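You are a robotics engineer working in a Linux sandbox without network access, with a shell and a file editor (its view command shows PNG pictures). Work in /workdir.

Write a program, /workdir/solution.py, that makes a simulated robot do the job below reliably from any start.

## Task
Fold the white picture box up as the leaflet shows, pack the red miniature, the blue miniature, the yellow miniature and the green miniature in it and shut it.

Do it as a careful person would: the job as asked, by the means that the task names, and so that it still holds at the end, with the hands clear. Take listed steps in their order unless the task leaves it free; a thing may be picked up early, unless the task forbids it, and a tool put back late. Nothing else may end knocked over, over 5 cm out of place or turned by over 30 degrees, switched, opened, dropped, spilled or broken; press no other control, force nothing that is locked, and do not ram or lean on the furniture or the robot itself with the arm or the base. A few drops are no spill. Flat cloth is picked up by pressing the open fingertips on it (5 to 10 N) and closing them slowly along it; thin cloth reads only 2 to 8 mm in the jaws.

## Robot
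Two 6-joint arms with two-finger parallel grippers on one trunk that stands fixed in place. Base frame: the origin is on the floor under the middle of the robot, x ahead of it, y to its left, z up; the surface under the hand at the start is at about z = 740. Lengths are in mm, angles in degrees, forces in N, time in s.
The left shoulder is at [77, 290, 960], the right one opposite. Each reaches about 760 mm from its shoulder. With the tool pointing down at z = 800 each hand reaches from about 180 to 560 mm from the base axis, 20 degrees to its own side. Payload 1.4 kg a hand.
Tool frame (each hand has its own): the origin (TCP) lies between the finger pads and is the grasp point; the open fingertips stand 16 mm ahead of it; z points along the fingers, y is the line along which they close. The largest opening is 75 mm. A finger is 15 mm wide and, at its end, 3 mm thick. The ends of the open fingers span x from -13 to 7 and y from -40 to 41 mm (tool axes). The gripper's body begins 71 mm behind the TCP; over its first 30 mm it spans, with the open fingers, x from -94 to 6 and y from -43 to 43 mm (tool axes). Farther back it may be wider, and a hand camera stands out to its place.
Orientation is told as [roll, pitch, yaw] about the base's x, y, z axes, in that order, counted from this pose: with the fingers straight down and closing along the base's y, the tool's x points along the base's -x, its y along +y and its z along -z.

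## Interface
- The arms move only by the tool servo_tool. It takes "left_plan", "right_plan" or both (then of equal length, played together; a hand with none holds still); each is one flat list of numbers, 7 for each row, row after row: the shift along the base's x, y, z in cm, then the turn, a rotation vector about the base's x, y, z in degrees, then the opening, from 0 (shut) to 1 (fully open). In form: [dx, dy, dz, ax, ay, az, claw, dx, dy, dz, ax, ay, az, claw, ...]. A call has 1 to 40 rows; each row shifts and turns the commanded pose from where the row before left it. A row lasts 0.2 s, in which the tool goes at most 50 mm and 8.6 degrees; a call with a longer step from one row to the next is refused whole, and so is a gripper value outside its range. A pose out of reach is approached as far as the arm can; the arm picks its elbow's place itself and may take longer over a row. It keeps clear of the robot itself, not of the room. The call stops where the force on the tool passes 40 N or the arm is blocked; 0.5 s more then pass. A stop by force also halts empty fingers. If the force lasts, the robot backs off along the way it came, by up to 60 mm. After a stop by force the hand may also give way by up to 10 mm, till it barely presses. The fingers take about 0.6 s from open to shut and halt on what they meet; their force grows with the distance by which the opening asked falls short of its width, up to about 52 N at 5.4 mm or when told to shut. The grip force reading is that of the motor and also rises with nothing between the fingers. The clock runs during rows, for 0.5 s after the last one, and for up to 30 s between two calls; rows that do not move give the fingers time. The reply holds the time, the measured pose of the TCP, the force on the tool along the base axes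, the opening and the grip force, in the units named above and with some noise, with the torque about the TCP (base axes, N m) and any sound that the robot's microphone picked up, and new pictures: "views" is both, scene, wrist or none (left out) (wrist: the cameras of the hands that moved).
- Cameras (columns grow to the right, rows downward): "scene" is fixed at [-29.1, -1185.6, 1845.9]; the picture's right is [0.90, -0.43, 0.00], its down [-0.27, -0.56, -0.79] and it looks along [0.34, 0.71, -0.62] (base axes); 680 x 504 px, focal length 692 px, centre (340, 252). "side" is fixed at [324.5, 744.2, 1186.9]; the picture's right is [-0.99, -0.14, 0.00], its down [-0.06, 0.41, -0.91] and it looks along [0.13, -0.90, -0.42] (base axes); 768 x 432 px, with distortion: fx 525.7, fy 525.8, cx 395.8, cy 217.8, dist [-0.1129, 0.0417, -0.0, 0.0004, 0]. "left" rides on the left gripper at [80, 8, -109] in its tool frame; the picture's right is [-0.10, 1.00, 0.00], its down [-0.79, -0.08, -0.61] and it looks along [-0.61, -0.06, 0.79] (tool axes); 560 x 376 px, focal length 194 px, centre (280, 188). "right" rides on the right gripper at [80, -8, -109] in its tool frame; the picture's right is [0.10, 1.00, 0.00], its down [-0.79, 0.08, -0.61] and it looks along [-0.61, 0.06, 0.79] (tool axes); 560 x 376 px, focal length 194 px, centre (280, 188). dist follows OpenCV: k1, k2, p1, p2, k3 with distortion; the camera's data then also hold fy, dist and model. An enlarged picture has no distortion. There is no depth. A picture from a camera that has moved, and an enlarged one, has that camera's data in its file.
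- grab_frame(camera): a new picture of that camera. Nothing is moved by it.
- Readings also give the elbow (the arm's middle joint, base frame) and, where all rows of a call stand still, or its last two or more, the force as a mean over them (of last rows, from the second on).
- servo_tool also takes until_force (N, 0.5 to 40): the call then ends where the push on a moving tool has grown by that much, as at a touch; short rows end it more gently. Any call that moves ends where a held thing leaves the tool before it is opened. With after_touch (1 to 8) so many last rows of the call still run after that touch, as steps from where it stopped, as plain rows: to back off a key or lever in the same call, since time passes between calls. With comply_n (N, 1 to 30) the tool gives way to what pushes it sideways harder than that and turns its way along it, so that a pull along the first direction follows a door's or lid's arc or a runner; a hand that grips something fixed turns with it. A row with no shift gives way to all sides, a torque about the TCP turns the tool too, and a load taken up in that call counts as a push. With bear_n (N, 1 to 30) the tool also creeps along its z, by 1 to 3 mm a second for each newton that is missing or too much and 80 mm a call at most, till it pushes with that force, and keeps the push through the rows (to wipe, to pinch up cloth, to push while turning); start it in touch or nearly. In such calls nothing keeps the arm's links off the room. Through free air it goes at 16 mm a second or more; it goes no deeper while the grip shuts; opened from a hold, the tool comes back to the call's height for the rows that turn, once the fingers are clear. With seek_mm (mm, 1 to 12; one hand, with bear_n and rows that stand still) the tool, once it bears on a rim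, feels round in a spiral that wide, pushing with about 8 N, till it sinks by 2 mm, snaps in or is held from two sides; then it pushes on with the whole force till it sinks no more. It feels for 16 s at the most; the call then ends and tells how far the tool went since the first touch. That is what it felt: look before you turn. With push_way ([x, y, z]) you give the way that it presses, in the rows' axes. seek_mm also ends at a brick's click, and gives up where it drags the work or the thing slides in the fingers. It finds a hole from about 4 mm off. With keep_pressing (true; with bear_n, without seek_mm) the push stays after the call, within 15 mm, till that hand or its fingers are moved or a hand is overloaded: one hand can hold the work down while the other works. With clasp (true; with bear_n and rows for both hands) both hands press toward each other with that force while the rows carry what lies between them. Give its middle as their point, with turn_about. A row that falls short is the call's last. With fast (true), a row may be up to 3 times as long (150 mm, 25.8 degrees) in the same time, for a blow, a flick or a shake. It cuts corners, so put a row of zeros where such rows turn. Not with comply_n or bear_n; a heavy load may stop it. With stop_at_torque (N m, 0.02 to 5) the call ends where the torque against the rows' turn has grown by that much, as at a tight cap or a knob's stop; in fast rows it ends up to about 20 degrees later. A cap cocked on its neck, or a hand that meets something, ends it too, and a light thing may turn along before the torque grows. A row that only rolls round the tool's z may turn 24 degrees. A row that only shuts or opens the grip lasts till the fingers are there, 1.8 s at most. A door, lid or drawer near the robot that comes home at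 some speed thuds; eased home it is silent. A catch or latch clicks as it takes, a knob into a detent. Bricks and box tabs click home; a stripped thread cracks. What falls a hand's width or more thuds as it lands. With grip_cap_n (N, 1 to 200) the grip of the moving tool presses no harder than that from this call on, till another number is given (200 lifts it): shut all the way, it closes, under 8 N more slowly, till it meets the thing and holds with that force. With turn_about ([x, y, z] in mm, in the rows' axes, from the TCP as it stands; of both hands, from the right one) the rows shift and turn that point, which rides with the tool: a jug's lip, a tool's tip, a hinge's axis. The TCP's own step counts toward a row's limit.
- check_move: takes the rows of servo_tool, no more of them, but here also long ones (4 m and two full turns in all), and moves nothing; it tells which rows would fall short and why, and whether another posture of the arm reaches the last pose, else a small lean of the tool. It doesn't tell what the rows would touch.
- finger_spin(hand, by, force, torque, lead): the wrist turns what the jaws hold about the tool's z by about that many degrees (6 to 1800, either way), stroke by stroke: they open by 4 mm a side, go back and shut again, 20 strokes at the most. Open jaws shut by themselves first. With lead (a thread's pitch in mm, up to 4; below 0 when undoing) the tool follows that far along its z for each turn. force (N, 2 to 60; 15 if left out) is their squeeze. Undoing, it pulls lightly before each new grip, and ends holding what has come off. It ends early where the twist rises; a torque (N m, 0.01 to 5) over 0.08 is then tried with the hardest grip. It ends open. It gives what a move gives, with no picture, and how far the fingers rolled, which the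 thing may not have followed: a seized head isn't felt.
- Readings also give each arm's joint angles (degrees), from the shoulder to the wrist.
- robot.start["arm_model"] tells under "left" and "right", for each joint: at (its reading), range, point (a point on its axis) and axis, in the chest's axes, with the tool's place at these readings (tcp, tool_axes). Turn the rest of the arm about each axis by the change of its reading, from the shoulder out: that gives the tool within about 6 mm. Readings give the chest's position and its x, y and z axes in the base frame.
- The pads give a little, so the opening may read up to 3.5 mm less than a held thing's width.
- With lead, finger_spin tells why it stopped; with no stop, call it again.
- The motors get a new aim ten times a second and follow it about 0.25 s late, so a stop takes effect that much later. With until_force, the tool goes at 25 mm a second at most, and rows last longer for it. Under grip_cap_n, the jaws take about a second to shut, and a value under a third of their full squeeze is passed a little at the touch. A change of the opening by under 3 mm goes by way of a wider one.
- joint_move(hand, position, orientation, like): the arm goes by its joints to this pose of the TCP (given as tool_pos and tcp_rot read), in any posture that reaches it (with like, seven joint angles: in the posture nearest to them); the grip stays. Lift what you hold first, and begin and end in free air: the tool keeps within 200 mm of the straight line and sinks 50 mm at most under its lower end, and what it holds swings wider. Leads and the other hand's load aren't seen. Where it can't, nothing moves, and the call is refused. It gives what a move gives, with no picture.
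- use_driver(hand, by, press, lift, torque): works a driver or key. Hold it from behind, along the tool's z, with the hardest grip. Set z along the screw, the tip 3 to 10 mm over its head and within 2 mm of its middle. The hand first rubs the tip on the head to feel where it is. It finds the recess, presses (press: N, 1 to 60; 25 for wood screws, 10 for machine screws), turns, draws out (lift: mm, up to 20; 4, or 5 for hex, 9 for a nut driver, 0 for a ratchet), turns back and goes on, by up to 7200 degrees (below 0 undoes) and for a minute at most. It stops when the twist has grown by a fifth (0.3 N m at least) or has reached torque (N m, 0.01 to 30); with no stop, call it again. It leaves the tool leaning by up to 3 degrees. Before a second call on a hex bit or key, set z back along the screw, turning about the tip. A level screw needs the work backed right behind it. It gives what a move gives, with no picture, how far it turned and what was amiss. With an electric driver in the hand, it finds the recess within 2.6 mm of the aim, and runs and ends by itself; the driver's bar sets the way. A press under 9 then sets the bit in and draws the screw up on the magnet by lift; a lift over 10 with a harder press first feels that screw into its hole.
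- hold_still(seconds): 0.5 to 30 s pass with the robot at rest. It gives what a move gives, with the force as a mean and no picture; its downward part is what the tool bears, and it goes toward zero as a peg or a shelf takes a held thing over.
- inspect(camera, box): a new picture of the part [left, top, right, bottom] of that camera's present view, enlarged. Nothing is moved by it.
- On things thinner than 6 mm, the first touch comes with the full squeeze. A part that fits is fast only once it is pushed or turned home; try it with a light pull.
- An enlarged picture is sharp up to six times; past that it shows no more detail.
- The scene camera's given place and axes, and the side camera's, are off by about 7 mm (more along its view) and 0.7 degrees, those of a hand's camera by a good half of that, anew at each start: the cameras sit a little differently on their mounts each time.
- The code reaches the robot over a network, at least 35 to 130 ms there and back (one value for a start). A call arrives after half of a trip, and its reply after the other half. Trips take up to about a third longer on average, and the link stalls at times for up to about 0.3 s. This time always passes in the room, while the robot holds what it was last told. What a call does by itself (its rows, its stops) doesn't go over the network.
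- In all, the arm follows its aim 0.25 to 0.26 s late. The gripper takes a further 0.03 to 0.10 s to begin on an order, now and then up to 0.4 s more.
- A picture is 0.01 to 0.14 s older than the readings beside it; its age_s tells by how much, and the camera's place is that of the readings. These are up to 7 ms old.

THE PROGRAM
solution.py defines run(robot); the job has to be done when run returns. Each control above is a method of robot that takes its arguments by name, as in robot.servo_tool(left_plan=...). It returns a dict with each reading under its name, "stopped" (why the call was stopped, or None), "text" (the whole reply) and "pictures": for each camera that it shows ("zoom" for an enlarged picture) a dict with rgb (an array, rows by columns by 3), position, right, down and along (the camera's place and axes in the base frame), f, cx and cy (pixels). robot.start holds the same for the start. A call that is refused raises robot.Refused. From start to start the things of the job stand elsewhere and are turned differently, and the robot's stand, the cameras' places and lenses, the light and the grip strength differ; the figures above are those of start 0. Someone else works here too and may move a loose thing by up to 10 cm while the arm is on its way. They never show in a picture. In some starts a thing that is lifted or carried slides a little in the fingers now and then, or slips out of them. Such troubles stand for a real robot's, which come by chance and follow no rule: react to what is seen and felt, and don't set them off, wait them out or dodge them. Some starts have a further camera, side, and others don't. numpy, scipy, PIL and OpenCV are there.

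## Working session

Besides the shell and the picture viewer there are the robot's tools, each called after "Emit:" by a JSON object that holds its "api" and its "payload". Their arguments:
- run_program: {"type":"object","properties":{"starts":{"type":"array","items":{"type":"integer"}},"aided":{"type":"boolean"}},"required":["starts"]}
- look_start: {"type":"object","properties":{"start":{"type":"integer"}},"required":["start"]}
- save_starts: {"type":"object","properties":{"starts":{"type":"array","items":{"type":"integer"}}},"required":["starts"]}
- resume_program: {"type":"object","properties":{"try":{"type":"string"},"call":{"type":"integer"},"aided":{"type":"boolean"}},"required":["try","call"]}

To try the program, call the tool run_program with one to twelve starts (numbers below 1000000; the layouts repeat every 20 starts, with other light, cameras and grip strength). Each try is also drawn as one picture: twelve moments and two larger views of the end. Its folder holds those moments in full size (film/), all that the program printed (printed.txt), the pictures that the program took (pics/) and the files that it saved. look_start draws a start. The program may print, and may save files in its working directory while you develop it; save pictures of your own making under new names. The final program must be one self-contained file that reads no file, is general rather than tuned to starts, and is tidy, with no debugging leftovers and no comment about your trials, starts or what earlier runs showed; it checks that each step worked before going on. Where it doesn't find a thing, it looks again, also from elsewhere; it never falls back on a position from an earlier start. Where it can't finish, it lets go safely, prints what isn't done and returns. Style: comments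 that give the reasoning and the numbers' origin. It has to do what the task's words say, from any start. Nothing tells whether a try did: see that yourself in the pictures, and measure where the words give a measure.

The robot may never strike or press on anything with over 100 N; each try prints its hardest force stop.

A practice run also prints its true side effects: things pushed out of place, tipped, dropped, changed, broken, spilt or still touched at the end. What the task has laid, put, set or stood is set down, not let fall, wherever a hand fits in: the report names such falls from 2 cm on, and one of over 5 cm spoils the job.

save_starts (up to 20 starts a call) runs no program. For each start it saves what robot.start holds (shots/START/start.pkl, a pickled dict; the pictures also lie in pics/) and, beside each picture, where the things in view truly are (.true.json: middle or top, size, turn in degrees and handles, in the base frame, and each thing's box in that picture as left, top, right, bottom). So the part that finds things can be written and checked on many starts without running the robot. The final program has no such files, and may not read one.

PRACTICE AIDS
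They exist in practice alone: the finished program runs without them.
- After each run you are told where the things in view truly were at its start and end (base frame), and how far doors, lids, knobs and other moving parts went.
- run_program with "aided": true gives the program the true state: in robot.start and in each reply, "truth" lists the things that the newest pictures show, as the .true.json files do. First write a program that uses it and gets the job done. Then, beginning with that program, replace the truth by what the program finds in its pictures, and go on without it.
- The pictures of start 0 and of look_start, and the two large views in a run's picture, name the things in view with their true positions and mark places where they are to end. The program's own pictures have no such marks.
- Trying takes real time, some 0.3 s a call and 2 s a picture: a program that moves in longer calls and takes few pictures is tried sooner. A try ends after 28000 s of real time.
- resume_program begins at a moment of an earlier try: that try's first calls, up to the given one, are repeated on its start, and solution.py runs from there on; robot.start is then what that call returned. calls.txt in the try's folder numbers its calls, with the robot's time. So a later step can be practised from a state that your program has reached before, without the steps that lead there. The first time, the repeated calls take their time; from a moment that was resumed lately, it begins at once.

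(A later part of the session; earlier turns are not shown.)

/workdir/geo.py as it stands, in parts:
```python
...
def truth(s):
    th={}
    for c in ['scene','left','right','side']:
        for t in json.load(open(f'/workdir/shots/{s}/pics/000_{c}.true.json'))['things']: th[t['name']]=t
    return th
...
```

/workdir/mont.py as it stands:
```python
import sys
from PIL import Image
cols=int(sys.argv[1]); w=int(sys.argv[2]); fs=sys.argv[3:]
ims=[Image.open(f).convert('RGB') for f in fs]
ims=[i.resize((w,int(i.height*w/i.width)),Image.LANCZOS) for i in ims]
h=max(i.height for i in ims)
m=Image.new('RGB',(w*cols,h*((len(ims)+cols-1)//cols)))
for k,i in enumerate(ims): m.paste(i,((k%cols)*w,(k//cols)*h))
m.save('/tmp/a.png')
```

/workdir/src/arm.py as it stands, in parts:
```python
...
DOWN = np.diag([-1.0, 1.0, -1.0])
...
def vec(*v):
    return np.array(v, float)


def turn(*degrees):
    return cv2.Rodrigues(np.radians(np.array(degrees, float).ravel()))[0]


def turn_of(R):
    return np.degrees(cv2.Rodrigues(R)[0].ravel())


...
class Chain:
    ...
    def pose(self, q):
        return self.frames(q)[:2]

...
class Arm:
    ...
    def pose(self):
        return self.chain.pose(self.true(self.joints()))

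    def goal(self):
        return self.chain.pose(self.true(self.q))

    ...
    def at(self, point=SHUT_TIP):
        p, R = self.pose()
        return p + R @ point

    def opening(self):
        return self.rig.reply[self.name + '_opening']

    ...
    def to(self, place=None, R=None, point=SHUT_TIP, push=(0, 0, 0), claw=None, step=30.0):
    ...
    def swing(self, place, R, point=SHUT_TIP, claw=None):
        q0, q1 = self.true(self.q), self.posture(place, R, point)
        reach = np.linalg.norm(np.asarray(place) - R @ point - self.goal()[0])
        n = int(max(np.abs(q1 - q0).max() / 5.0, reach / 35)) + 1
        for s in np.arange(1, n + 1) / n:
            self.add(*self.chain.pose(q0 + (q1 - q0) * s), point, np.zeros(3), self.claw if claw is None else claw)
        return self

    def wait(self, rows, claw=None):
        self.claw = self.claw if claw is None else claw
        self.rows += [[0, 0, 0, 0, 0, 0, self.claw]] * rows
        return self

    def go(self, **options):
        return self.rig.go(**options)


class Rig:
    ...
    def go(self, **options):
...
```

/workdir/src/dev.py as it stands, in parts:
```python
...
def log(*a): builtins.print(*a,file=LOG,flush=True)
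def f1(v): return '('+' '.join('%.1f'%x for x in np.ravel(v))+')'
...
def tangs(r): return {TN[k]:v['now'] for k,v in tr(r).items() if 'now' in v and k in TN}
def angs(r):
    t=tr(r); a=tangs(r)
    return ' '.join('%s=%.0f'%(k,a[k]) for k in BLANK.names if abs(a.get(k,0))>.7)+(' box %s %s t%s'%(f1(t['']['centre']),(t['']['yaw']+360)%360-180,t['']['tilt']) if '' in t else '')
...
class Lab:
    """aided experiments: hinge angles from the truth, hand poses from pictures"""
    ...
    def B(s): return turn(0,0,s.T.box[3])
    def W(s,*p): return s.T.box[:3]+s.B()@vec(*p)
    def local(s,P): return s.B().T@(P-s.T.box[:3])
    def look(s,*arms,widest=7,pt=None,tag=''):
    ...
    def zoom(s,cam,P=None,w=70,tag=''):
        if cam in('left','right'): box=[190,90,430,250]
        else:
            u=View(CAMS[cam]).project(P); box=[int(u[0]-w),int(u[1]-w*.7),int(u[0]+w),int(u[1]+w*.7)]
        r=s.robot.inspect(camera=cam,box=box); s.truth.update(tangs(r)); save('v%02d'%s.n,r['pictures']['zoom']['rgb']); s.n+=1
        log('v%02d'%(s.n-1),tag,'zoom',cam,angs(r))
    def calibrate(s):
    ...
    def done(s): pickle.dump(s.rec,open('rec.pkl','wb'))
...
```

```bash
cd /workdir; cat src/box.py src/eye.py; cat lg last geo.py
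```

```text
TABLE = 740.0
CARD = 2.8


def mirrored(half):
    return half + [(-x, y) for x, y in half[::-1]]


def flipped(outline, side):
    return [(side * x, y) for x, y in outline]


def blank_panels():
    panels = [('base', None, (0, 0), (0, 1), mirrored([(91.5, -96.5), (91.5, 96.5)])),
              ('front', 'base', (0, 96.5), (0, 1), mirrored([(92.5, 96.5), (92.5, 135.7)])),
              ('top', 'front', (0, 135.7), (0, 1), mirrored([(88.3, 135.7), (88.3, 142.6)])),
              ('inner', 'top', (0, 142.6), (0, 1),
               mirrored([(88.3, 142.6), (85.5, 179), (67.5, 179), (65.5, 182), (34.5, 182), (32.5, 179)])),
              ('back', 'base', (0, -96.5), (0, -1), mirrored([(91.5, -135.5), (91.5, -96.5)])),
              ('lid', 'back', (0, -135.5), (0, -1), mirrored([(87.5, -318.4), (87.5, -135.5)])),
              ('flap', 'lid', (0, -318.4), (0, -1), mirrored([(70.5, -351), (82, -318.4)]))]
    for side, mark in ((1, '+'), (-1, '-')):
        panels += [
            ('side' + mark, 'base', (side * 91.5, 0), (side, 0),
             flipped([(91.5, -93.5), (130.5, -93.5), (130.5, 93.5), (91.5, 93.5)], side)),
            ('ear' + mark, 'side' + mark, (0, 93.5), (0, 1),
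             flipped([(94.5, 93.5), (128.5, 93.5), (128.5, 123.5), (118.5, 143.5), (94.5, 143.5)], side)),
            ('heel' + mark, 'side' + mark, (0, -93.5), (0, -1),
             flipped([(94.5, -93.5), (128.5, -93.5), (128.5, -120), (118.5, -140), (94.5, -140)], side)),
            ('wing' + mark, 'lid', (side * 87.5, 0), (side, 0),
             flipped([(87.5, -142), (95, -144.2), (103, -150.8), (111, -161.5), (118, -176), (118, -302),
                      (87.5, -313)], side))]
    return panels


class Blank:
    def __init__(self):
        panels = blank_panels()
        self.names = [p[0] for p in panels]
        self.parent = [self.names.index(p[1]) if p[1] else -1 for p in panels]
        self.pivot = np.array([[*p[2], CARD / 2] for p in panels])
        self.axis = np.array([[p[3][1], -p[3][0], 0] for p in panels], float)
        self.outline = []
        for p in panels:
            o = np.array(p[4], float)
            self.outline.append(o if cv2.contourArea(o.astype(np.float32), True) > 0 else o[::-1])
        self.moves = np.eye(len(panels), dtype=bool)
        for i, parent in enumerate(self.parent):
            if parent >= 0:
                self.moves[i] |= self.moves[parent]
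        self.moves[:, 0] = False
        rims = [(i, o) for i, o in enumerate(self.outline)]
        rims += [(0, vec((x - 18, 87.7), (x - 18, 92.3), (x + 18, 92.3), (x + 18, 87.7))) for x in (-50, 50)]
        owner, spot, along = [], [], []
        for i, o in rims:
            for a, b in zip(o, np.roll(o, -1, 0)):
                n = max(1, round(np.linalg.norm(b - a) / 4))
                way = (b - a) / np.linalg.norm(b - a)
                for s in (np.arange(n) + 0.5) / n:
                    beyond = a + (b - a) * s + vec(way[1], -way[0]) * 1.2
                    if not any(self.covers(k, beyond[None])[0] for k in range(len(panels)) if k != i):
                        owner.append(i), spot.append(a + (b - a) * s), along.append([*way, 0])
        self.owner, self.spot, self.along = np.array(owner), np.array(spot), np.array(along)

    def covers(self, i, xy):
        a = self.outline[i]
        b = np.roll(a, -1, 0)
        x, y = xy[:, :1], xy[:, 1:2]
        crosses = (a[:, 1] > y) != (b[:, 1] > y)
        at = a[:, 0] + (y - a[:, 1]) * (b[:, 0] - a[:, 0]) / (b[:, 1] - a[:, 1] + 1e-9)
        return (crosses & (x < at)).sum(1) % 2 == 1

    def frames(self, pose, angles):
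        R, t = np.empty((len(self.names), 3, 3)), np.empty((len(self.names), 3))
        R[0], t[0] = turn(0, 0, pose[3]), pose[:3]
        for i in range(1, len(self.names)):
            k = self.parent[i]
            R[i] = R[k] @ turn(self.axis[i] * angles[i])
            t[i] = t[k] + (R[k] - R[i]) @ self.pivot[i]
        return R, t

    def rim(self, R, t, eye):
        local = np.einsum('kji,kj->ki', R, eye - t)
        height = np.where(local[:, 2] > CARD / 2, CARD, 0.0)
        o = self.owner
        points = np.einsum('nij,nj->ni', R[o], np.c_[self.spot, height[o]]) + t[o]
        along = np.einsum('nij,nj->ni', R[o], self.along) * np.where(height[o] > 0, 1, -1)[:, None]
        return points, along

    def hidden(self, R, t, eye, points, owner):
        out = np.zeros(len(points), bool)
        for i in range(len(self.names)):
            a, b = R[i].T @ (eye - t[i]), (points - t[i]) @ R[i]
            s = (CARD / 2 - a[2]) / (b[:, 2] - a[2] + 1e-9)
            some = (s > 0) & (s < 1) & (owner != i) & ~out
            out[some] = self.covers(i, a[:2] + (b[some, :2] - a[:2]) * s[some, None])
        return out


BLANK = Blank()


class View:
    def __init__(self, picture):
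        self.rgb = picture['rgb']
        self.eye = np.array(picture['position'], float)
        self.R = Rotation.from_matrix(np.c_[picture['right'], picture['down'], picture['along']]).as_matrix()
        self.f, self.centre = picture['f'], vec(picture['cx'] - 0.5, picture['cy'] - 0.5)
        self.red = cv2.GaussianBlur(self.rgb[..., 0].astype(np.float32), (0, 0), 0.7)
        self.free = np.ones(self.red.shape, np.uint8)

    def project(self, points):
        c = (np.asarray(points) - self.eye) @ self.R
        return c[..., :2] / np.maximum(c[..., 2:], 1e-3) * self.f + self.centre

    def sample(self, image, uv):
        uv = np.clip(uv, -10, 10000).astype(np.float32)
        return cv2.remap(image, uv[..., 0], uv[..., 1], cv2.INTER_LINEAR, borderMode=cv2.BORDER_REPLICATE)

    def shows(self, uv):
        h, w = self.free.shape
        ok = (uv > 2).all(1) & (uv[:, 0] < w - 3) & (uv[:, 1] < h - 3)
        ok[ok] = self.free[uv[ok, 1].astype(int), uv[ok, 0].astype(int)] > 0
        return ok

    def edges(self, R, t, sigma):
        points, along = BLANK.rim(R, t, self.eye)
        uv = self.project(points)
        keep = np.flatnonzero(self.shows(uv))
        keep = keep[~BLANK.hidden(R, t, self.eye, points[keep], BLANK.owner[keep])]
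        if not len(keep):
            return keep, np.zeros((0, 3)), np.zeros((0, 3)), np.zeros(0), np.zeros(0)
        points, uv = points[keep], uv[keep]
        run = self.project(points + along[keep]) - uv
        length = np.linalg.norm(run, axis=1)
        out = np.c_[-run[:, 1], run[:, 0]] / length[:, None]
        reach = int(2.5 * sigma + 3) * 2
        steps = np.arange(-reach - 4, reach + 5) / 2
        line = self.sample(self.red, uv[:, None] + out[:, None] * steps[:, None])
        drop = (line[:, 2:-6] - line[:, 6:-2])
        peak = (drop >= np.roll(drop, 1, 1)) & (drop > np.roll(drop, -1, 1))
        peak[:, [0, -1]] = False
        bend = np.minimum(np.roll(drop, 1, 1) + np.roll(drop, -1, 1) - 2 * drop, -1e-3)
        place = steps[4:-4] - np.clip((np.roll(drop, -1, 1) - np.roll(drop, 1, 1)) / (2 * bend), -.5, .5) / 2
        strength = np.clip((drop / (line[:, :-8] + 15) - 0.06) / 0.15, 0, 1) * peak
        weight = strength * np.exp(-0.5 * (place / sigma) ** 2)
        total = weight.sum(1)
        miss = (weight * place).sum(1) / (total + 1e-9)
        trust = total / (total + 0.3) * np.minimum(1, length * 2)
        c = (points - self.eye) @ self.R
        slope = np.c_[out, -(out * c[:, :2]).sum(1) / c[:, 2]] * (self.f / c[:, 2:]) @ self.R.T
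        return keep, points, slope, miss, trust


FINGER_APEX = vec(6.0, 39.0, 13.5)
LOCAL = vec(0.12, 0.2, 0.25, 0.25, 0.25, 0.2)


def hand_parts(opening):
    parts = []
    for side in (1, -1):
        y = opening / 2
        parts.append(vec((6, y, 16), (-6, y, 16), (6, y + 3, 16), (-6, y + 3, 16), (6, y + 9, -15), (-30, y + 9, -15),
                         (6, y, -15), (-30, y, -15)) * vec(1, side, 1))
        parts.append(vec((6, y + 9, -15), (-30, y + 9, -15), (6, y, -15), (-30, y, -15), (6, y + 30, -60),
                         (-95, y + 30, -62), (6, y, -62), (-95, y, -62)) * vec(1, side, 1))
    wide = max(45, opening / 2 + 32)
    parts.append(np.array([(x, y, z) for x in (8, -95) for y in (wide, -wide) for z in (-58, -100)], float))
    return parts


def tube(a, b, radius):
    return np.array([end + radius * d for end in (a, b) for d in np.vstack([np.eye(3), -np.eye(3)]) * 1.3])


class Tracker:
    def __init__(self, rig):
        self.rig = rig
        hand = [1.2, 1.2, 1.2, 2.5, 2.5, 2.5] + [0.3] * 12 + [*LOCAL] + [4.0] * 3 + [0.4] * 3
        self.P = np.diag(vec(10, 10, 3, 3, *[0.2] * 15, *hand, *hand) ** 2)
        self.x = np.zeros(len(self.P))
        self.box, self.angles = self.x[:4], self.x[4:19]
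        self.first, self.seen_at, self.mount = {}, {}, {}
        for k, arm in enumerate((rig.left, rig.right)):
            self.first[arm] = 19 + 30 * k
            self.seen_at[arm] = arm.q
            p, R = arm.reading()
            view = View(rig.reply['pictures'][arm.name])
            self.mount[arm] = R.T @ (view.eye - p), R.T @ view.R
            arm.error = lambda q, arm=arm: self.basis(arm, q) @ self.x[self.first[arm]:self.first[arm] + 24]

    def kinship(self, arm, q):
        return np.exp(-np.linalg.norm(q - self.seen_at[arm]) / 40)

    def basis(self, arm, q):
        a = np.radians(2 * q)
        return np.hstack([np.eye(6), np.diag(np.sin(a)), np.diag(np.cos(a)), np.eye(6) * self.kinship(arm, q)])

    def camera_in_tool(self, arm):
        off = self.x[self.first[arm] + 24:self.first[arm] + 30]
        return self.mount[arm][0] + off[:3], turn(off[3:]) @ self.mount[arm][1]

    def aim(self, view, arm, q):
        p, R, axes, points = arm.chain.frames(arm.true(q))
        eye, Rc = self.camera_in_tool(arm)
        view.eye, view.R = p + R @ eye, R @ Rc
        moves = np.zeros((6, len(self.x)))
        k = self.first[arm]
        moves[:, k:k + 24] = np.vstack([np.radians(np.cross(axes, view.eye - points).T), axes.T]) @ self.basis(arm, q)
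        moves[:3, k + 24:k + 27] = moves[3:, k + 27:k + 30] = R
        return moves

    def cover(self, view, arm):
        for other in self.first:
            p, R, _, joints = other.chain.frames(other.true(other.joints()))
            parts = [part @ R.T + p for part in hand_parts(other.opening())]
            if other is not arm:
                parts += [tube(p + R @ vec(-45, 0, -100), joints[4], 35), tube(joints[4], joints[3], 35),
                          tube(joints[3], joints[2], 35), tube(p + R @ vec(0, 0, -120), p + R @ vec(90, 0, -115), 20)]
            for part in parts:
                part = part[(part - view.eye) @ view.R[:, 2] > 5]
                if len(part) > 2:
                    uv = np.clip(view.project(part), -5000, 5000).astype(np.int32)
                    cv2.fillConvexPoly(view.free, cv2.convexHull(uv), 0)
        view.free = cv2.erode(view.free, np.ones((9, 9), np.uint8))

    def forget(self, index, sd, value=None):
        self.P[index, :] = self.P[:, index] = 0
        self.P[index, index] = sd ** 2
        if value is not None:
            self.x[index] = value

    def expect(self, sd, **angles):
        for name, value in angles.items():
            self.forget(4 + BLANK.names.index(name), sd, value)

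    def loosen(self, mm, degrees):
        self.P[[0, 1, 3], [0, 1, 3]] += vec(mm, mm, degrees) ** 2

    def frames(self):
        return BLANK.frames(self.box, self.angles)

    def take(self, arm, picture):
        q = arm.joints()
        local = np.arange(18, 24) + self.first[arm]
        keep = 0.9 * self.kinship(arm, q)
        self.x[local] *= keep
        self.P[local, :] *= keep
        self.P[:, local] *= keep
        self.P[local, local] += (1 - keep ** 2) * LOCAL ** 2
        self.seen_at[arm] = q
        view = View(picture)
        self.aim(view, arm, q)
        self.cover(view, arm)
        return view, arm, q

    def equations(self, shot, R, t, sigma):
        view = shot[0]
        camera = self.aim(*shot)
        keep, points, slope, miss, trust = view.edges(R, t, sigma)
        J = -np.c_[slope, np.radians(np.cross(points - view.eye, slope))] @ camera
        J[:, :3] = slope
        J[:, 3] = np.radians(np.cross(points - t[0], slope)[:, 2])
        axes, pivots = np.einsum('kij,kj->ki', R, BLANK.axis), np.einsum('kij,kj->ki', R, BLANK.pivot) + t
        lever = np.cross(points[:, None] - pivots, slope[:, None])
        J[:, 4:19] = np.radians((lever * axes).sum(2)) * BLANK.moves[BLANK.owner[keep]]
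        return J, miss, trust

    def fit(self, shots, widest):
        before, prior = self.x.copy(), np.linalg.inv(self.P)
        for sigma in [s for s in (14, 10, 7, 5, 3.5, 2.5, 1.7, 1.2, 0.8) if s <= widest for _ in range(2)]:
            R, t = self.frames()
            J, miss, trust = (np.concatenate(v) for v in zip(*[self.equations(s, R, t, sigma) for s in shots]))
            weighted = J.T * trust / (1.5 * sigma) ** 2
            H = weighted @ J + prior
            self.x += np.linalg.solve(H, weighted @ miss - prior @ (self.x - before))
        self.P = np.linalg.inv(H)
        return (trust > 0.4).sum(), len(trust)

    def see_fingers(self, arm, pictures):
        view = View(pictures[0])
        bright = np.max([p['rgb'][..., 1] for p in pictures], 0).astype(np.float32)
        k = self.first[arm] + 24
        for side in (1, -1):
            apex = FINGER_APEX * vec(1, side, 1)
            view.eye, view.R = self.camera_in_tool(arm)
            guess = view.project(apex)
            left, top = guess.astype(int) - 22
            patch = cv2.resize(bright[top:top + 50, left:left + 45], None, fx=4, fy=4, interpolation=cv2.INTER_CUBIC)
            dark = patch < np.percentile(patch, (3, 60)).mean()
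            _, labels, stats, _ = cv2.connectedComponentsWithStats(dark.astype(np.uint8))
            rows, columns = np.nonzero(labels == 1 + np.argmax(stats[1:, cv2.CC_STAT_AREA]))
            found = vec(columns[rows < rows.min() + 12].mean(), rows.min()) / 4 - 0.375 + (left, top)
            slope = np.array([view.project(apex + d) - guess for d in np.eye(3)]).T
            J = np.zeros((2, len(self.x)))
            J[:, k:k + 6] = -np.c_[slope, np.radians(np.cross(apex - view.eye, slope))]
            gain = self.P @ J.T @ np.linalg.inv(J @ self.P @ J.T + 0.3 ** 2 * np.eye(2))
            self.x += gain @ (found - guess)
            self.P -= gain @ J @ self.P
#!/bin/bash
tail -n +${2:-4} $(/workdir/last $1)/log.txt | grep -v zoom | sed -E 's/ fit [0-9]+\/[0-9]+ \([^)]*\)//; s/ 74[0-9]\.0\)/)/' | sed ':a;N;$!ba;s/\n      / /g'
#!/bin/bash
ls -d /workdir/runs/*_start$1 | tail -1
import json,pickle,collections
import numpy as np
acc=collections.defaultdict(list)
def truth(s):
    th={}
    for c in ['scene','left','right','side']:
        for t in json.load(open(f'/workdir/shots/{s}/pics/000_{c}.true.json'))['things']: th[t['name']]=t
    return th
if __name__=='__main__':
  for s in range(20):
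    th=truth(s)
    b=th['white picture box']; a=np.radians(b['yaw']+180)
    R=np.array([[np.cos(a),-np.sin(a),0],[np.sin(a),np.cos(a),0],[0,0,1]])
    o=np.array(b['centre']);o[2]=740
    for n,t in th.items():
        if 'box' not in n: continue
        for k in ['centre','pivot','top']:
            if k in t: acc[n,k].append(R.T@(np.array(t[k])-o))
        if 'handles' in t: acc[n,'h'].append(R.T@(np.array(t['handles'][0])-o))
        if 'axis' in t: acc[n,'ax'].append(R.T@(np.array(t['axis'])))
  for k in sorted(acc): print(k,np.round(np.mean(acc[k],0),1),len(acc[k]))
  print([t for t in truth(13).values() if 'dry' in t['name']])
```

View /workdir/start0/pics/000_scene.png

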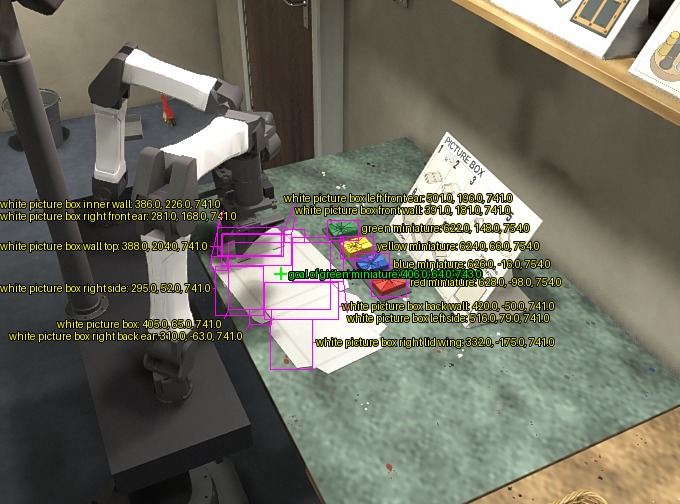

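```bash
cd /workdir
cat > src/e.py <<'E'
def run(robot):
    s=Lab(robot); s.calibrate(); L,Rt,g,W=s.L,s.R,s.g,s.W
    def ang(a):
        r=robot.inspect(camera=a.name,box=[100,20,460,260]); s.truth.update(tangs(r)); return angs(r)
    Rt.swing(vec(300,-350,900),DOWN)
    A=lambda op=75:vec(0,-op/2-1,16)
    Rl=lambda roll,pitch=0:s.B()@turn(0,pitch,0)@turn(roll,0,0)@DOWN
    X=107
    L.swing(W(X,71,60),Rl(-2.5),A(),claw=1).go(grip_cap_n=200); s.look(L,pt=A())
    L.to(W(X,71,14),point=A()).go(); s.look(L,pt=A())
    L.to(W(X,71,3),Rl(-2.5),point=A(),step=3).to(point=vec(0,-20,16),push=(0,0,-14)).go(); s.look(L,pt=A())
    L.wait(1,claw=.4).go(grip_cap_n=5); log(L.opening(),ang(L))
    for roll in (0,3,6,10,15,20,25,30,35):
        L.to(R=Rl(roll),point=A(L.opening()),push=(0,0,-14),step=3).go(); log(roll,L.opening(),g.reply['left_grasp_force'],ang(L))
    s.look(L,pt=A(L.opening())); s.zoom('scene',W(X,100,0))
    L.wait(1,claw=1).to(step=3).to(L.at()+vec(0,0,40)).go(); s.look(L)
    # second stage: finger A in the crease
    X=112
    L.to(W(X,88,50),Rl(0,12),A()).to(W(X,88,12),point=A()).go(); s.look(L,pt=A())
    L.to(W(X,88,3),point=A(),step=3).to(point=A(),push=(0,0,-10)).go(); s.look(L,pt=A())
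    for op,roll in ((45,0),(40,10),(30,15),(15,10),(0,0)):
        L.to(W(X,90,3),Rl(roll,12),A(op),push=(0,0,-8),claw=op/75,step=3).go(grip_cap_n=15); log(op,roll,L.opening(),g.reply['left_grasp_force'],ang(L))
    L.to(W(X,93.5,3),Rl(0,12),push=(0,0,-4),step=3).go(grip_cap_n=200); s.look(L); s.zoom('scene',W(X,100,0))
    p,R=L.goal(); hinge=R.T@(W(91.5,93.5,1.4)-p)
    for pitch in (5,-5,-15,-25,-35):
        L.to(W(91.5,93.5,1.4),Rl(0,pitch),hinge,push=(0,0,-5),step=4).go(); log(pitch,L.opening(),f1(g.reply['left_wrist_torque']),ang(L))
    s.look(L); s.zoom('scene',W(X,100,0))
    L.to(step=3).wait(1,claw=.3).to(L.at()+vec(-40,0,70)).go(); s.look(L); s.zoom('scene',W(X,100,0))
    s.done()
E
./mk 5; python3 -c "
exec(open('src/arm.py').read()); print(turn(0,12,0)@DOWN@vec(0,0,1))"
```

```text
    ~~~~~~~~^^^^^^^^^^^^^^^^^^^^^^^^^^^^^^^^^^^^^^^^^^^^^^^^^^^^^^^^^^^^^^^^^^^^^^^^^^^^^^^^^
             self.claw if claw is None else claw)
             ^^^^^^^^^^^^^^^^^^^^^^^^^^^^^^^^^^^^
  File "/workdir/solution.py", line 149, in add
    raise Unreachable('%s joints %s' % (self.name, np.round(aim)))
<run_path>.Unreachable: left joints [ 35.  76.  41.  88. 116.  47.]
[-0.20791169  0.         -0.9781476 ]
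```

```bash
cd /workdir; sed -i 's/,12),A/,5),A/g; s/Rl(0,12)/Rl(0,5)/g; s/for pitch in (5,-5/for pitch in (-2,-8/' src/e.py; ./mk 5
```

```text
    ~~~~~~~~^^^^^^^^^^^^^^^^^^^^^^^^^^^^^^^^^^^^^^^^^^^^^^^^^^^^^^^^^^^^^^^^^^^^^^^^^^^^^^^^^
             self.claw if claw is None else claw)
             ^^^^^^^^^^^^^^^^^^^^^^^^^^^^^^^^^^^^
  File "/workdir/solution.py", line 149, in add
    raise Unreachable('%s joints %s' % (self.name, np.round(aim)))
<run_path>.Unreachable: left joints [ 35.  76.  41.  88. 116.  47.]
```

```bash
cd /workdir; python3 dry.py 5 2>&1 | grep -A1 "in run"; tail -5 /tmp/dry/log.txt; python3 -c "
import pickle
st=pickle.load(open('shots/5/start.pkl','rb')); print(st['arm_model']['left']); print(st['arm_model']['right']['range'])"
```

```text
  File "/workdir/solution.py", line 592, in run
    L.wait(1,claw=1).to(step=3).to(L.at()+vec(0,0,40)).go(); s.look(L)
30 30.0 0.0  box (312.0 2.0 741.0) 6.0 t0
  >> 
35 30.0 0.0  box (312.0 2.0 741.0) 6.0 t0
v09  l fit 0/0 (312.0 2.0 740.0 6.0) tip (112.8 73.3 -49.0) op 30.0 F (0.7 0.1 0.1) |  box (312.0 2.0 741.0) 6.0 t0
v10  zoom scene  box (312.0 2.0 741.0) 6.0 t0
{'at': [32.37, 17.98, 0.0, 89.69, 71.9, 90.32, 32.25], 'range': [[-148.0, 173.0], [-88.0, 118.0], [0.0, 0.0], [2.0, 175.0], [-88.0, 88.0], [2.0, 178.0], [-118.0, 118.0]], 'point': [[60.0, 300.0, -40.9], [76.9, 289.3, 0.0], [76.9, 289.3, 0.0], [145.7, 245.6, 251.1], [358.2, 110.9, 233.9], [392.1, 89.5, 160.2], [359.1, 110.6, 124.6]], 'axis': [[0.0, 0.0, -1.0], [0.5354, 0.8446, 0.0], [0.0, 0.0, 0.0], [0.5354, 0.8446, 0.0], [0.5354, 0.8446, 0.0], [0.8446, -0.5354, 0.0077], [-0.0095, -0.0006, 1.0]], 'slides': [False, False, False, False, False, False, False], 'tcp': [316.3, 110.8, -6.8], 'tool_axes': [[-1.0, 0.002, -0.0095], [0.002, 1.0, 0.0006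], [0.0095, 0.0006, -1.0]]}
[[-148.0, 173.0], [-88.0, 118.0], [0.0, 0.0], [2.0, 175.0], [-88.0, 88.0], [2.0, 178.0], [-118.0, 118.0]]
```

```bash
cd /workdir; sed -i 's/to(L.at()+vec(0,0,40))/to(W(X,70,45),point=A())/; s/to(L.at()+vec(-40,0,70))/to(W(60,93,80))/' src/e.py; ./mk 5
```

```text
    ~~~~~~~~^^^^^^^^^^^^^^^^^^^^^^^^^^^^^^^^^^^^^^^^^^^^^^^^^^^^^^^^^^^^^^^^^^^^^^^^^^^^^^^^^
             self.claw if claw is None else claw)
             ^^^^^^^^^^^^^^^^^^^^^^^^^^^^^^^^^^^^
  File "/workdir/solution.py", line 149, in add
    raise Unreachable('%s joints %s' % (self.name, np.round(aim)))
<run_path>.Unreachable: left joints [ 35.  76.  41.  88. 116.  47.]
```

```bash
cd /workdir; sed -i 's/L.to(R=Rl(roll),point=A(L.opening())/L.to(R=Rl(roll,-roll*.3),point=A(L.opening())/' src/e.py; ./mk 5
```

```text
dry ok
```

Emit:
{"api": "run_program", "payload": {"starts": [5], "aided": true}}

```text
start 5: the program ran to its end; ended at 57 s after 71 calls; force stops 0; side effects: none; picture: runs/024_start5/film.png
truly, at the start (base frame, mm): white picture box middle [312.0, 2.0, 741.0], turned -174.0 degrees; red miniature middle [540.0, 29.0, 754.0], turned -92.0 degrees; white picture box inside top [312.0, 1.0, 743.0], turned -174.0 degrees; blue miniature middle [533.0, -53.0, 754.0], turned -97.0 degrees; yellow miniature middle [526.0, -135.0, 754.0], turned -94.0 degrees; green miniature middle [519.0, -216.0, 754.0], turned -98.0 degrees; white picture box front wall middle [299.0, 118.0, 741.0], turned to -0.0 degrees (shut 90.0, open 0.0); white picture box lid middle [336.0, -224.0, 741.0], turned to 0.0 degrees (shut 90.0, open 0.0); white picture box wall top middle [297.0, 141.0, 741.0], turned to 0.0 degrees (shut 90.0, open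 0.0); white picture box inner wall middle [294.0, 163.0, 741.0], turned to 0.0 degrees (shut 90.0, open 0.0); white picture box left lid wing middle [438.0, -215.0, 741.0], turned to 0.0 degrees (shut 90.0, open 0.0); white picture box left front ear middle [409.0, 131.0, 741.0], turned to 0.0 degrees (shut 90.0, open 0.0); white picture box lid flap middle [348.0, -330.0, 741.0], turned to 0.0 degrees (shut 90.0, open 0.0); white picture box back wall middle [324.0, -113.0, 741.0], turned to -0.0 degrees (shut 90.0, open 0.0); white picture box right lid wing middle [235.0, -237.0, 741.0], turned to 0.0 degrees (shut 90.0, open 0.0); white picture box right front ear middle [189.0, 107.0, 741.0], turned to 0.0 degrees (shut 90.0, open 0.0)
truly, at the end (base frame, mm): white picture box middle [309.0, 17.0, 742.0], turned -171.0 degrees; red miniature middle [540.0, 29.0, 754.0], turned -92.0 degrees; white picture box inside top [310.0, 15.0, 743.0], turned -171.0 degrees; blue miniature middle [533.0, -53.0, 754.0], turned -97.0 degrees; yellow miniature middle [526.0, -135.0, 754.0], turned -94.0 degrees; green miniature middle [519.0, -216.0, 754.0], turned -98.0 degrees; white picture box front wall middle [292.0, 132.0, 742.0], turned to 0.1 degrees (shut 90.0, open 0.0); white picture box left front ear middle [401.0, 150.0, 742.0], turned to 0.2 degrees (shut 90.0, open 0.0); white picture box wall top middle [288.0, 154.0, 742.0], turned to -0.0 degrees (shut 90.0, open 0.0); white picture box inner wall middle [285.0, 176.0, 742.0], turned to -0.0 degrees (shut 90.0, open 0.0); white picture box left side middle [419.0, 34.0, 742.0], turned to 0.0 degrees (shut 90.0, open 0.0); white picture box right front ear middle [182.0, 116.0, 742.0], turned to 0.1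 degrees (shut 90.0, open 0.0); white picture box lid flap middle [361.0, -313.0, 741.0], turned to 0.0 degrees (shut 90.0, open 0.0); white picture box right side middle [200.0, 0.0, 742.0], turned to -0.0 degrees (shut 90.0, open 0.0); white picture box right lid wing middle [244.0, -226.0, 741.0], turned to -0.0 degrees (shut 90.0, open 0.0); white picture box lid middle [344.0, -208.0, 741.0], turned to 0.0 degrees (shut 90.0, open 0.0)
truly, parts that move: white picture box front wall turns from 90 (shut) to 0 (open) degrees: -0 at the start, -0 to 0.1 on the way, 0.1 at the end; white picture box lid turns from 90 (shut) to 0 (open) degrees: 0 at the start, 0 to 0 on the way, 0 at the end; white picture box wall top turns from 90 (shut) to 0 (open) degrees: 0 at the start, 0 to 0 on the way, -0 at the end; white picture box inner wall turns from 90 (shut) to 0 (open) degrees: 0 at the start, 0 to 0 on the way, -0 at the end; white picture box left lid wing turns from 90 (shut) to 0 (open) degrees: 0 at the start, 0 to 0 on the way, 0 at the end; white picture box left front ear turns from 90 (shut) to 0 (open) degrees: 0 at the start, 0 to 3.6 on the way, 0.2 at the end; white picture box lid flap turns from 90 (shut) to 0 (open) degrees: 0 at the start, 0 to 0 on the way, 0 at the end; white picture box back wall turns from 90 (shut) to 0 (open) degrees: -0 at the start, -0 to -0 on the way, 0 at the end
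```

```bash
cd /workdir; tail -n +4 $(./last 5)/log.txt | grep -v '^  >> $' | cut -c1-200 | head -40; d=$(./last 5); python3 mont.py 2 700 $d/v07.png $d/v08.png $d/v09.png $d/v10.png
```

```text
v06  l fit 214/216 (304.7 3.3 740.4 6.4) tip (106.6 70.7 62.7) op 75.0 F (-4.4 2.7 0.4) |  box (312.0 2.0 741.0) 6.0 t0
v07  l fit 178/182 (304.5 3.3 740.4 6.4) tip (106.7 70.4 16.1) op 75.0 F (-0.5 1.1 2.3) |  box (312.0 2.0 741.0) 6.0 t0
v08  l fit 156/157 (304.5 4.0 740.3 6.3) tip (104.3 71.5 1.8) op 74.8 F (-0.6 0.2 14.9) |  box (312.0 2.0 742.0) 6.0 t0
70.0  box (312.0 3.0 742.0) 6.0 t0
0 70.0 3.7 ear+=4 box (312.0 3.0 742.0) 6.0 t0
3 60.2 0.1  box (312.0 5.0 742.0) 6.0 t0
6 42.2 0.1  box (312.0 8.0 742.0) 7.0 t0
10 30.0 0.1  box (312.0 10.0 742.0) 7.0 t0
15 30.0 0.1  box (312.0 10.0 742.0) 7.0 t0
20 29.8 0.0  box (312.0 10.0 742.0) 7.0 t0
25 29.8 0.0  box (312.0 10.0 742.0) 7.0 t0
30 29.6 0.1  box (312.0 10.0 742.0) 7.0 t0
35 29.6 0.1  box (312.0 10.0 742.0) 7.0 t0
v09  l fit 118/123 (305.4 8.9 740.4 7.2) tip (104.6 77.0 3.6) op 29.6 F (-4.4 5.3 13.2) |  box (312.0 10.0 742.0) 7.0 t0
v10  zoom scene  box (312.0 10.0 742.0) 7.0 t0
v11  l fit 138/139 (305.0 10.9 740.1 7.0) tip (104.0 100.8 66.9) op 75.0 F (0.7 1.3 -1.4) |  box (313.0 10.0 741.0) 7.0 t0
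v12  l fit 153/153 (304.9 12.1 740.1 6.9) tip (112.1 87.5 13.8) op 75.0 F (1.6 -1.2 1.3) |  box (313.0 10.0 741.0) 7.0 t0
v13  l fit 140/140 (304.8 12.8 740.0 6.7) tip (112.6 88.8 1.6) op 75.0 F (2.9 -1.5 10.4) |  box (313.0 10.0 742.0) 7.0 t0
45 0 49.6 0.0  box (313.0 13.0 742.0) 7.0 t0
40 10 40.2 0.1  box (313.0 14.0 742.0) 7.0 t0
30 15 30.4 0.0  box (313.0 16.0 742.0) 8.0 t0
15 10 15.6 0.0  box (313.0 17.0 742.0) 8.0 t0
0 0 0.0 45.0  box (314.0 19.0 742.0) 8.0 t0
v14  l fit 162/162 (305.4 19.6 740.1 8.2) tip (113.0 90.4 2.6) op 0.0 F (-1.9 1.0 3.0) |  box (314.0 19.0 742.0) 8.0 t0
v15  zoom scene  box (314.0 19.0 742.0) 8.0 t0
-2 0.0 (0.0 0.1 -0.1)  box (314.0 19.0 742.0) 8.0 t0
-8 0.0 (0.0 0.1 -0.1)  box (313.0 19.0 742.0) 8.0 t0
-15 0.0 (0.0 0.1 -0.0)  box (312.0 17.0 742.0) 8.0 t0
-25 0.0 (0.0 0.1 -0.1)  box (310.0 17.0 742.0) 9.0 t0
-35 0.0 (-0.1 0.0 -0.1)  box (309.0 17.0 742.0) 9.0 t0
v16  l fit 174/188 (301.9 17.7 740.7 9.3) tip (100.2 90.4 5.9) op 0.0 F (1.0 0.6 -1.0) |  box (309.0 17.0 742.0) 9.0 t0
v17  zoom scene  box (309.0 17.0 742.0) 9.0 t0
v18  l fit 216/231 (302.3 17.5 740.7 9.2) tip (59.3 93.3 80.3) op 22.0 F (3.9 -3.9 -2.6) |  box (309.0 17.0 742.0) 9.0 t0
v19  zoom scene  box (309.0 17.0 742.0) 9.0 t0
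```

View /tmp/a.png

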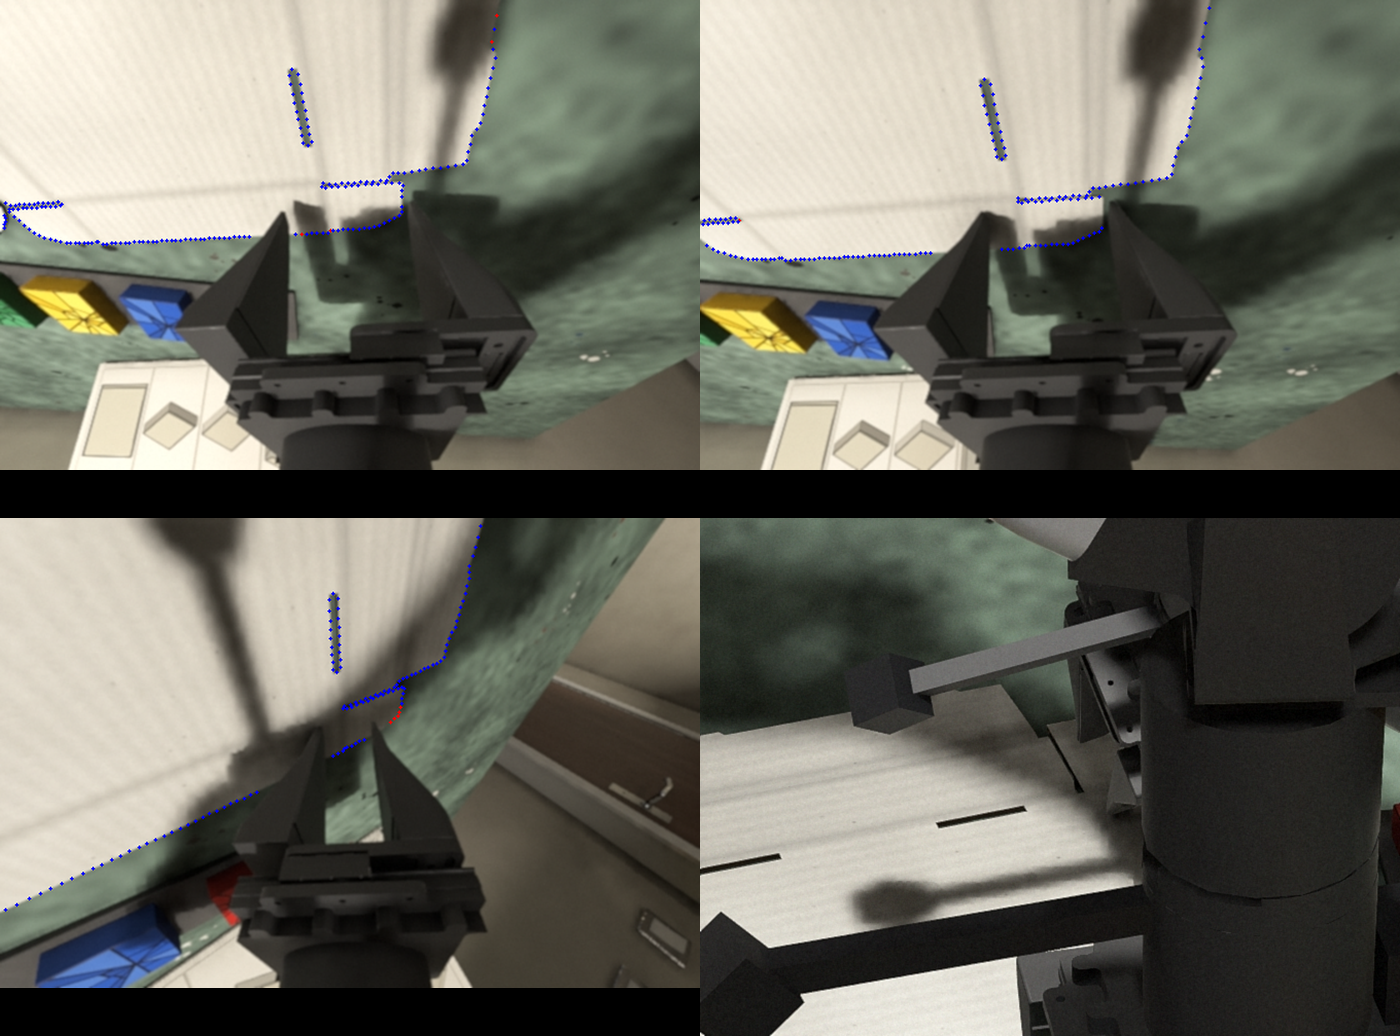

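```bash
cd /workdir; cat > src/e.py <<'E'
def run(robot):
    s=Lab(robot); s.calibrate(); L,Rt,g,W=s.L,s.R,s.g,s.W
    def ang(a,name):
        r=robot.inspect(camera=a.name,box=[100,20,460,260]); return tangs(r).get(name,0)
    Rt.swing(vec(300,-350,900),DOWN)
    A=lambda op=75:vec(0,-op/2-1,16)
    Rl=lambda roll,pitch=0:s.B()@turn(0,pitch,0)@turn(roll,0,0)@DOWN
    X=107
    for cap,r0,hold in ((4,-2.5,1),(4,-5,0),(10,-5,1),(20,-5,0)):
        L.swing(W(X,72,60),Rl(r0),A(),claw=1).go(grip_cap_n=200); s.look(L,pt=A())
        L.to(W(X,72,14),point=A()).to(W(X,72,3),Rl(r0),point=A(),step=3).to(point=vec(0,0,16),push=(0,0,-26)).go(); s.look(L,pt=A())
        L.wait(1,claw=.8).go(grip_cap_n=cap); o=['%.1f op%.1f'%(ang(L,'ear+'),L.opening())]
        for roll in np.arange(r0+1,16):
            op=L.opening()
            L.to(R=Rl(roll),point=A(op),push=(0,0,-26),step=2).go(); a=ang(L,'ear+'); p,R=L.pose()
            o.append('%.1f/%.1f: %.1f op%.1f g%.1f'%(roll,turn_of(s.B().T@R@DOWN.T)[0],a,L.opening(),g.reply['left_grasp_force']))
            if L.opening()<62: break
            if hold and a>2:
                hold=0
                for k in range(3): g.reply=robot.hold_still(seconds=3); o.append('h %.1f op%.1f'%(ang(L,'ear+'),L.opening()))
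        log('cap',cap,' | '.join(o))
        L.to(step=3,claw=1).to(W(X,72,50),point=A()).go()
    s.done()
E
./mk 5
```

```text
dry ok
```

Emit:
{"api": "run_program", "payload": {"starts": [5], "aided": true}}

```text
start 5: the program ran to its end; ended at 79 s after 77 calls; force stops 0; side effects: none; picture: runs/025_start5/film.png
truly, at the start (base frame, mm): white picture box middle [312.0, 2.0, 741.0], turned -174.0 degrees; red miniature middle [540.0, 29.0, 754.0], turned -92.0 degrees; white picture box inside top [312.0, 1.0, 743.0], turned -174.0 degrees; blue miniature middle [533.0, -53.0, 754.0], turned -97.0 degrees; yellow miniature middle [526.0, -135.0, 754.0], turned -94.0 degrees; green miniature middle [519.0, -216.0, 754.0], turned -98.0 degrees; white picture box front wall middle [299.0, 118.0, 741.0], turned to -0.0 degrees (shut 90.0, open 0.0); white picture box lid middle [336.0, -224.0, 741.0], turned to 0.0 degrees (shut 90.0, open 0.0); white picture box wall top middle [297.0, 141.0, 741.0], turned to 0.0 degrees (shut 90.0, open 0.0); white picture box inner wall middle [294.0, 163.0, 741.0], turned to 0.0 degrees (shut 90.0, open 0.0); white picture box left lid wing middle [438.0, -215.0, 741.0], turned to 0.0 degrees (shut 90.0, open 0.0); white picture box left front ear middle [409.0, 131.0, 741.0], turned to 0.0 degrees (shut 90.0, open 0.0); white picture box lid flap middle [348.0, -330.0, 741.0], turned to 0.0 degrees (shut 90.0, open 0.0); white picture box back wall middle [324.0, -113.0, 741.0], turned to -0.0 degrees (shut 90.0, open 0.0); white picture box right lid wing middle [235.0, -237.0, 741.0], turned to 0.0 degrees (shut 90.0, open 0.0); white picture box right front ear middle [189.0,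 107.0, 741.0], turned to 0.0 degrees (shut 90.0, open 0.0)
truly, at the end (base frame, mm): white picture box middle [311.0, 0.0, 742.0], turned -174.0 degrees; red miniature middle [540.0, 29.0, 754.0], turned -92.0 degrees; white picture box inside top [311.0, -2.0, 743.0], turned -174.0 degrees; blue miniature middle [533.0, -53.0, 754.0], turned -97.0 degrees; yellow miniature middle [526.0, -135.0, 754.0], turned -94.0 degrees; green miniature middle [519.0, -216.0, 754.0], turned -98.0 degrees; white picture box left front ear middle [409.0, 128.0, 743.0], turned to 2.6 degrees (shut 90.0, open 0.0); white picture box front wall middle [299.0, 116.0, 742.0], turned to 0.1 degrees (shut 90.0, open 0.0); white picture box wall top middle [296.0, 138.0, 742.0], turned to -0.0 degrees (shut 90.0, open 0.0); white picture box left side middle [421.0, 11.0, 742.0], turned to -0.0 degrees (shut 90.0, open 0.0); white picture box inner wall middle [294.0, 161.0, 742.0], turned to -0.0 degrees (shut 90.0, open 0.0); white picture box lid flap middle [345.0, -332.0, 741.0], turned to -0.0 degrees (shut 90.0, open 0.0); white picture box lid middle [334.0, -226.0, 741.0], turned to 0.0 degrees (shut 90.0, open 0.0); white picture box right lid wing middle [233.0, -239.0, 741.0], turned to -0.0 degrees (shut 90.0, open 0.0); white picture box right front ear middle [188.0, 105.0, 742.0], turned to 0.0 degrees (shut 90.0, open 0.0); white picture box left back ear middle [433.0, -103.0, 742.0], turned to 0.1 degrees (shut 90.0, open 0.0)
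truly, parts that move: white picture box front wall turns from 90 (shut) to 0 (open) degrees: -0 at the start, -0 to 0.2 on the way, 0.1 at the end; white picture box lid turns from 90 (shut) to 0 (open) degrees: 0 at the start, 0 to 0.1 on the way, 0 at the end; white picture box wall top turns from 90 (shut) to 0 (open) degrees: 0 at the start, 0 to 0 on the way, -0 at the end; white picture box inner wall turns from 90 (shut) to 0 (open) degrees: 0 at the start, 0 to 0 on the way, -0 at the end; white picture box left lid wing turns from 90 (shut) to 0 (open) degrees: 0 at the start, 0 to 0 on the way, 0 at the end; white picture box left front ear turns from 90 (shut) to 0 (open) degrees: 0 at the start, 0 to 15.9 on the way, 2.6 at the end; white picture box lid flap turns from 90 (shut) to 0 (open) degrees: 0 at the start, 0 to 0 on the way, -0 at the end; white picture box back wall turns from 90 (shut) to 0 (open) degrees: -0 at the start, -0 to -0 on the way, -0 at the end
```

```bash
cd /workdir; tail -n +4 $(./last 5)/log.txt | grep -v '^  >> $' | cut -c1-900 | head -40
```

```text
v06  l fit 214/216 (305.0 4.6 740.3 6.3) tip (106.2 71.5 63.1) op 75.0 F (-4.4 2.7 0.3) |  box (312.0 2.0 741.0) 6.0 t0
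v07  l fit 158/160 (305.0 5.3 739.9 6.6) tip (105.5 72.1 1.8) op 75.0 F (0.1 0.5 24.7) |  box (312.0 2.0 742.0) 6.0 t0
cap 4 0.1 op72.8 | -1.5/-0.8: 1.3 op68.6 g17.3 | -0.5/0.3: 2.6 op63.8 g17.0 | h 2.8 op62.8 | h 2.8 op62.8 | h 2.8 op62.8 | 0.5/0.8: 3.2 op62.8 g6.5 | 1.5/2.0: 4.6 op62.8 g5.7 | 2.5/2.7: 5.8 op62.8 g5.7 | 3.5/4.0: 7.3 op62.8 g5.5 | 4.5/5.1: 8.8 op62.6 g4.0 | 5.5/6.2: 10.2 op62.4 g4.3 | 6.5/6.4: 10.5 op62.4 g4.0 | 7.5/7.6: 12.1 op62.4 g3.3 | 8.5/8.5: 13.4 op62.2 g3.5 | 9.5/9.6: 14.8 op62.2 g2.5 | 10.5/10.6: 15.9 op62.0 g1.8 | 11.5/12.3: 2.4 op60.4 g0.1
v08  l fit 211/214 (303.6 6.3 739.5 6.5) tip (107.7 71.7 58.5) op 75.0 F (5.8 -3.6 -2.1) | ear+=2 box (312.0 3.0 742.0) 6.0 t0
v09  l fit 162/168 (303.8 7.2 739.2 6.6) tip (106.4 71.7 5.3) op 74.4 F (0.5 -2.9 26.1) | ear+=2 box (312.0 3.0 742.0) 6.0 t0
cap 4 2.5 op58.4 | -4.0/-2.3: 2.5 op59.8 g0.2
v10  l fit 214/215 (302.5 5.7 738.8 6.7) tip (106.8 73.6 59.9) op 74.8 F (0.8 -1.7 -0.8) | ear+=2 box (311.0 2.0 742.0) 6.0 t0
v11  l fit 162/166 (302.8 6.7 738.6 6.7) tip (105.7 71.0 4.5) op 74.4 F (0.6 -2.2 25.5) | ear+=2 box (311.0 2.0 742.0) 6.0 t0
cap 10 2.5 op61.0 | -4.0/-2.3: 2.5 op61.2 g3.7
v12  l fit 215/219 (301.7 4.2 738.4 6.6) tip (108.8 73.6 61.2) op 75.0 F (0.1 0.5 -1.0) | ear+=3 box (311.0 0.0 742.0) 6.0 t0
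v13  l fit 165/169 (302.9 5.1 738.2 6.7) tip (105.2 71.2 4.8) op 74.6 F (-1.7 -2.1 27.2) | ear+=3 box (311.0 0.0 742.0) 6.0 t0
cap 20 2.6 op61.6 | -4.0/-2.1: 2.6 op61.4 g0.1
```

```bash
cd /workdir
cat > src/e.py <<'E'
def run(robot):
    s=Lab(robot); s.calibrate(); L,Rt,g,W=s.L,s.R,s.g,s.W
    def ang(a,name):
        r=robot.inspect(camera=a.name,box=[100,20,460,260]); s.truth.update(tangs(r)); return tangs(r).get(name,0)
    Rt.swing(vec(300,-350,900),DOWN)
    Rl=lambda roll:s.B()@turn(0,0,-90)@turn(roll,0,0)@DOWN
    A=lambda op=75:vec(0,-op/2-1,16)
    P=(0,0,-24)
    def st(tag):
        p,R=L.pose(); log(tag,'ang',ang(L,'side+'),'op',L.opening(),'g',g.reply['left_grasp_force'],'A',f1(s.local(L.at(A(L.opening())))),'roll %.1f'%-turn_of(s.B().T@R@DOWN.T@turn(0,0,90))[1],'F',f1(s.B().T@g.reply['left_force']))
    L.swing(W(58,0,60),Rl(-2.5),A(),claw=1).go(); s.look(L,pt=A())
    L.to(W(58,0,14),point=A()).to(W(58,0,3),Rl(-2.5),point=A(),step=3).to(point=vec(0,-10,16),push=P).go(); st('down')
    L.wait(1,claw=67/75).go(); st('pinch')
    for roll,op in ((3,67),(8,63),(14,63),(20,58),(25,53),(30,48)):
        L.to(W(58+(67-op)*.4,0,3),Rl(roll),point=A(op+3),push=P,step=2,claw=op/75).go(); st(roll)
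    s.look(L,pt=A(L.opening())); s.zoom('scene',W(100,0,0))
    L.wait(1,claw=1).to(step=3).to(W(55,0,70),Rl(0),point=A()).go(); s.look(L,pt=A()); th=s.truth['side+']
    if th>15:
        L.to(W(66,0,14),point=A()).to(W(66,0,3),point=A(),step=3).to(point=A(),push=P).go(); st('down')
        for roll,op in ((0,52),(8,48),(15,42),(20,36),(20,30),(20,22)):
            L.to(W(66,0,3),Rl(roll),point=A(op),push=P,step=3,claw=op/75).go(); st(roll)
        s.look(L,pt=A(L.opening())); s.zoom('scene',W(100,0,0))
        L.wait(1,claw=.7).to(step=3).to(W(60,0,70),Rl(0),point=A(52)).go(); s.look(L,pt=A())
        for k in range(3): g.reply=robot.hold_still(seconds=10); st('wait')
    s.done()
E
./mk 5
```

```text
    with contextlib.redirect_stdout(io.StringIO()): m['run'](Fake())
                                                    ~~~~~~~~^^^^^^^^
  File "/workdir/solution.py", line 593, in run
    L.wait(1,claw=1).to(step=3).to(W(55,0,70),Rl(0),point=A()).go(); s.look(L,pt=A()); th=s.truth['side+']
                                                                                          ~~~~~~~^^^^^^^^^
KeyError: 'side+'
```

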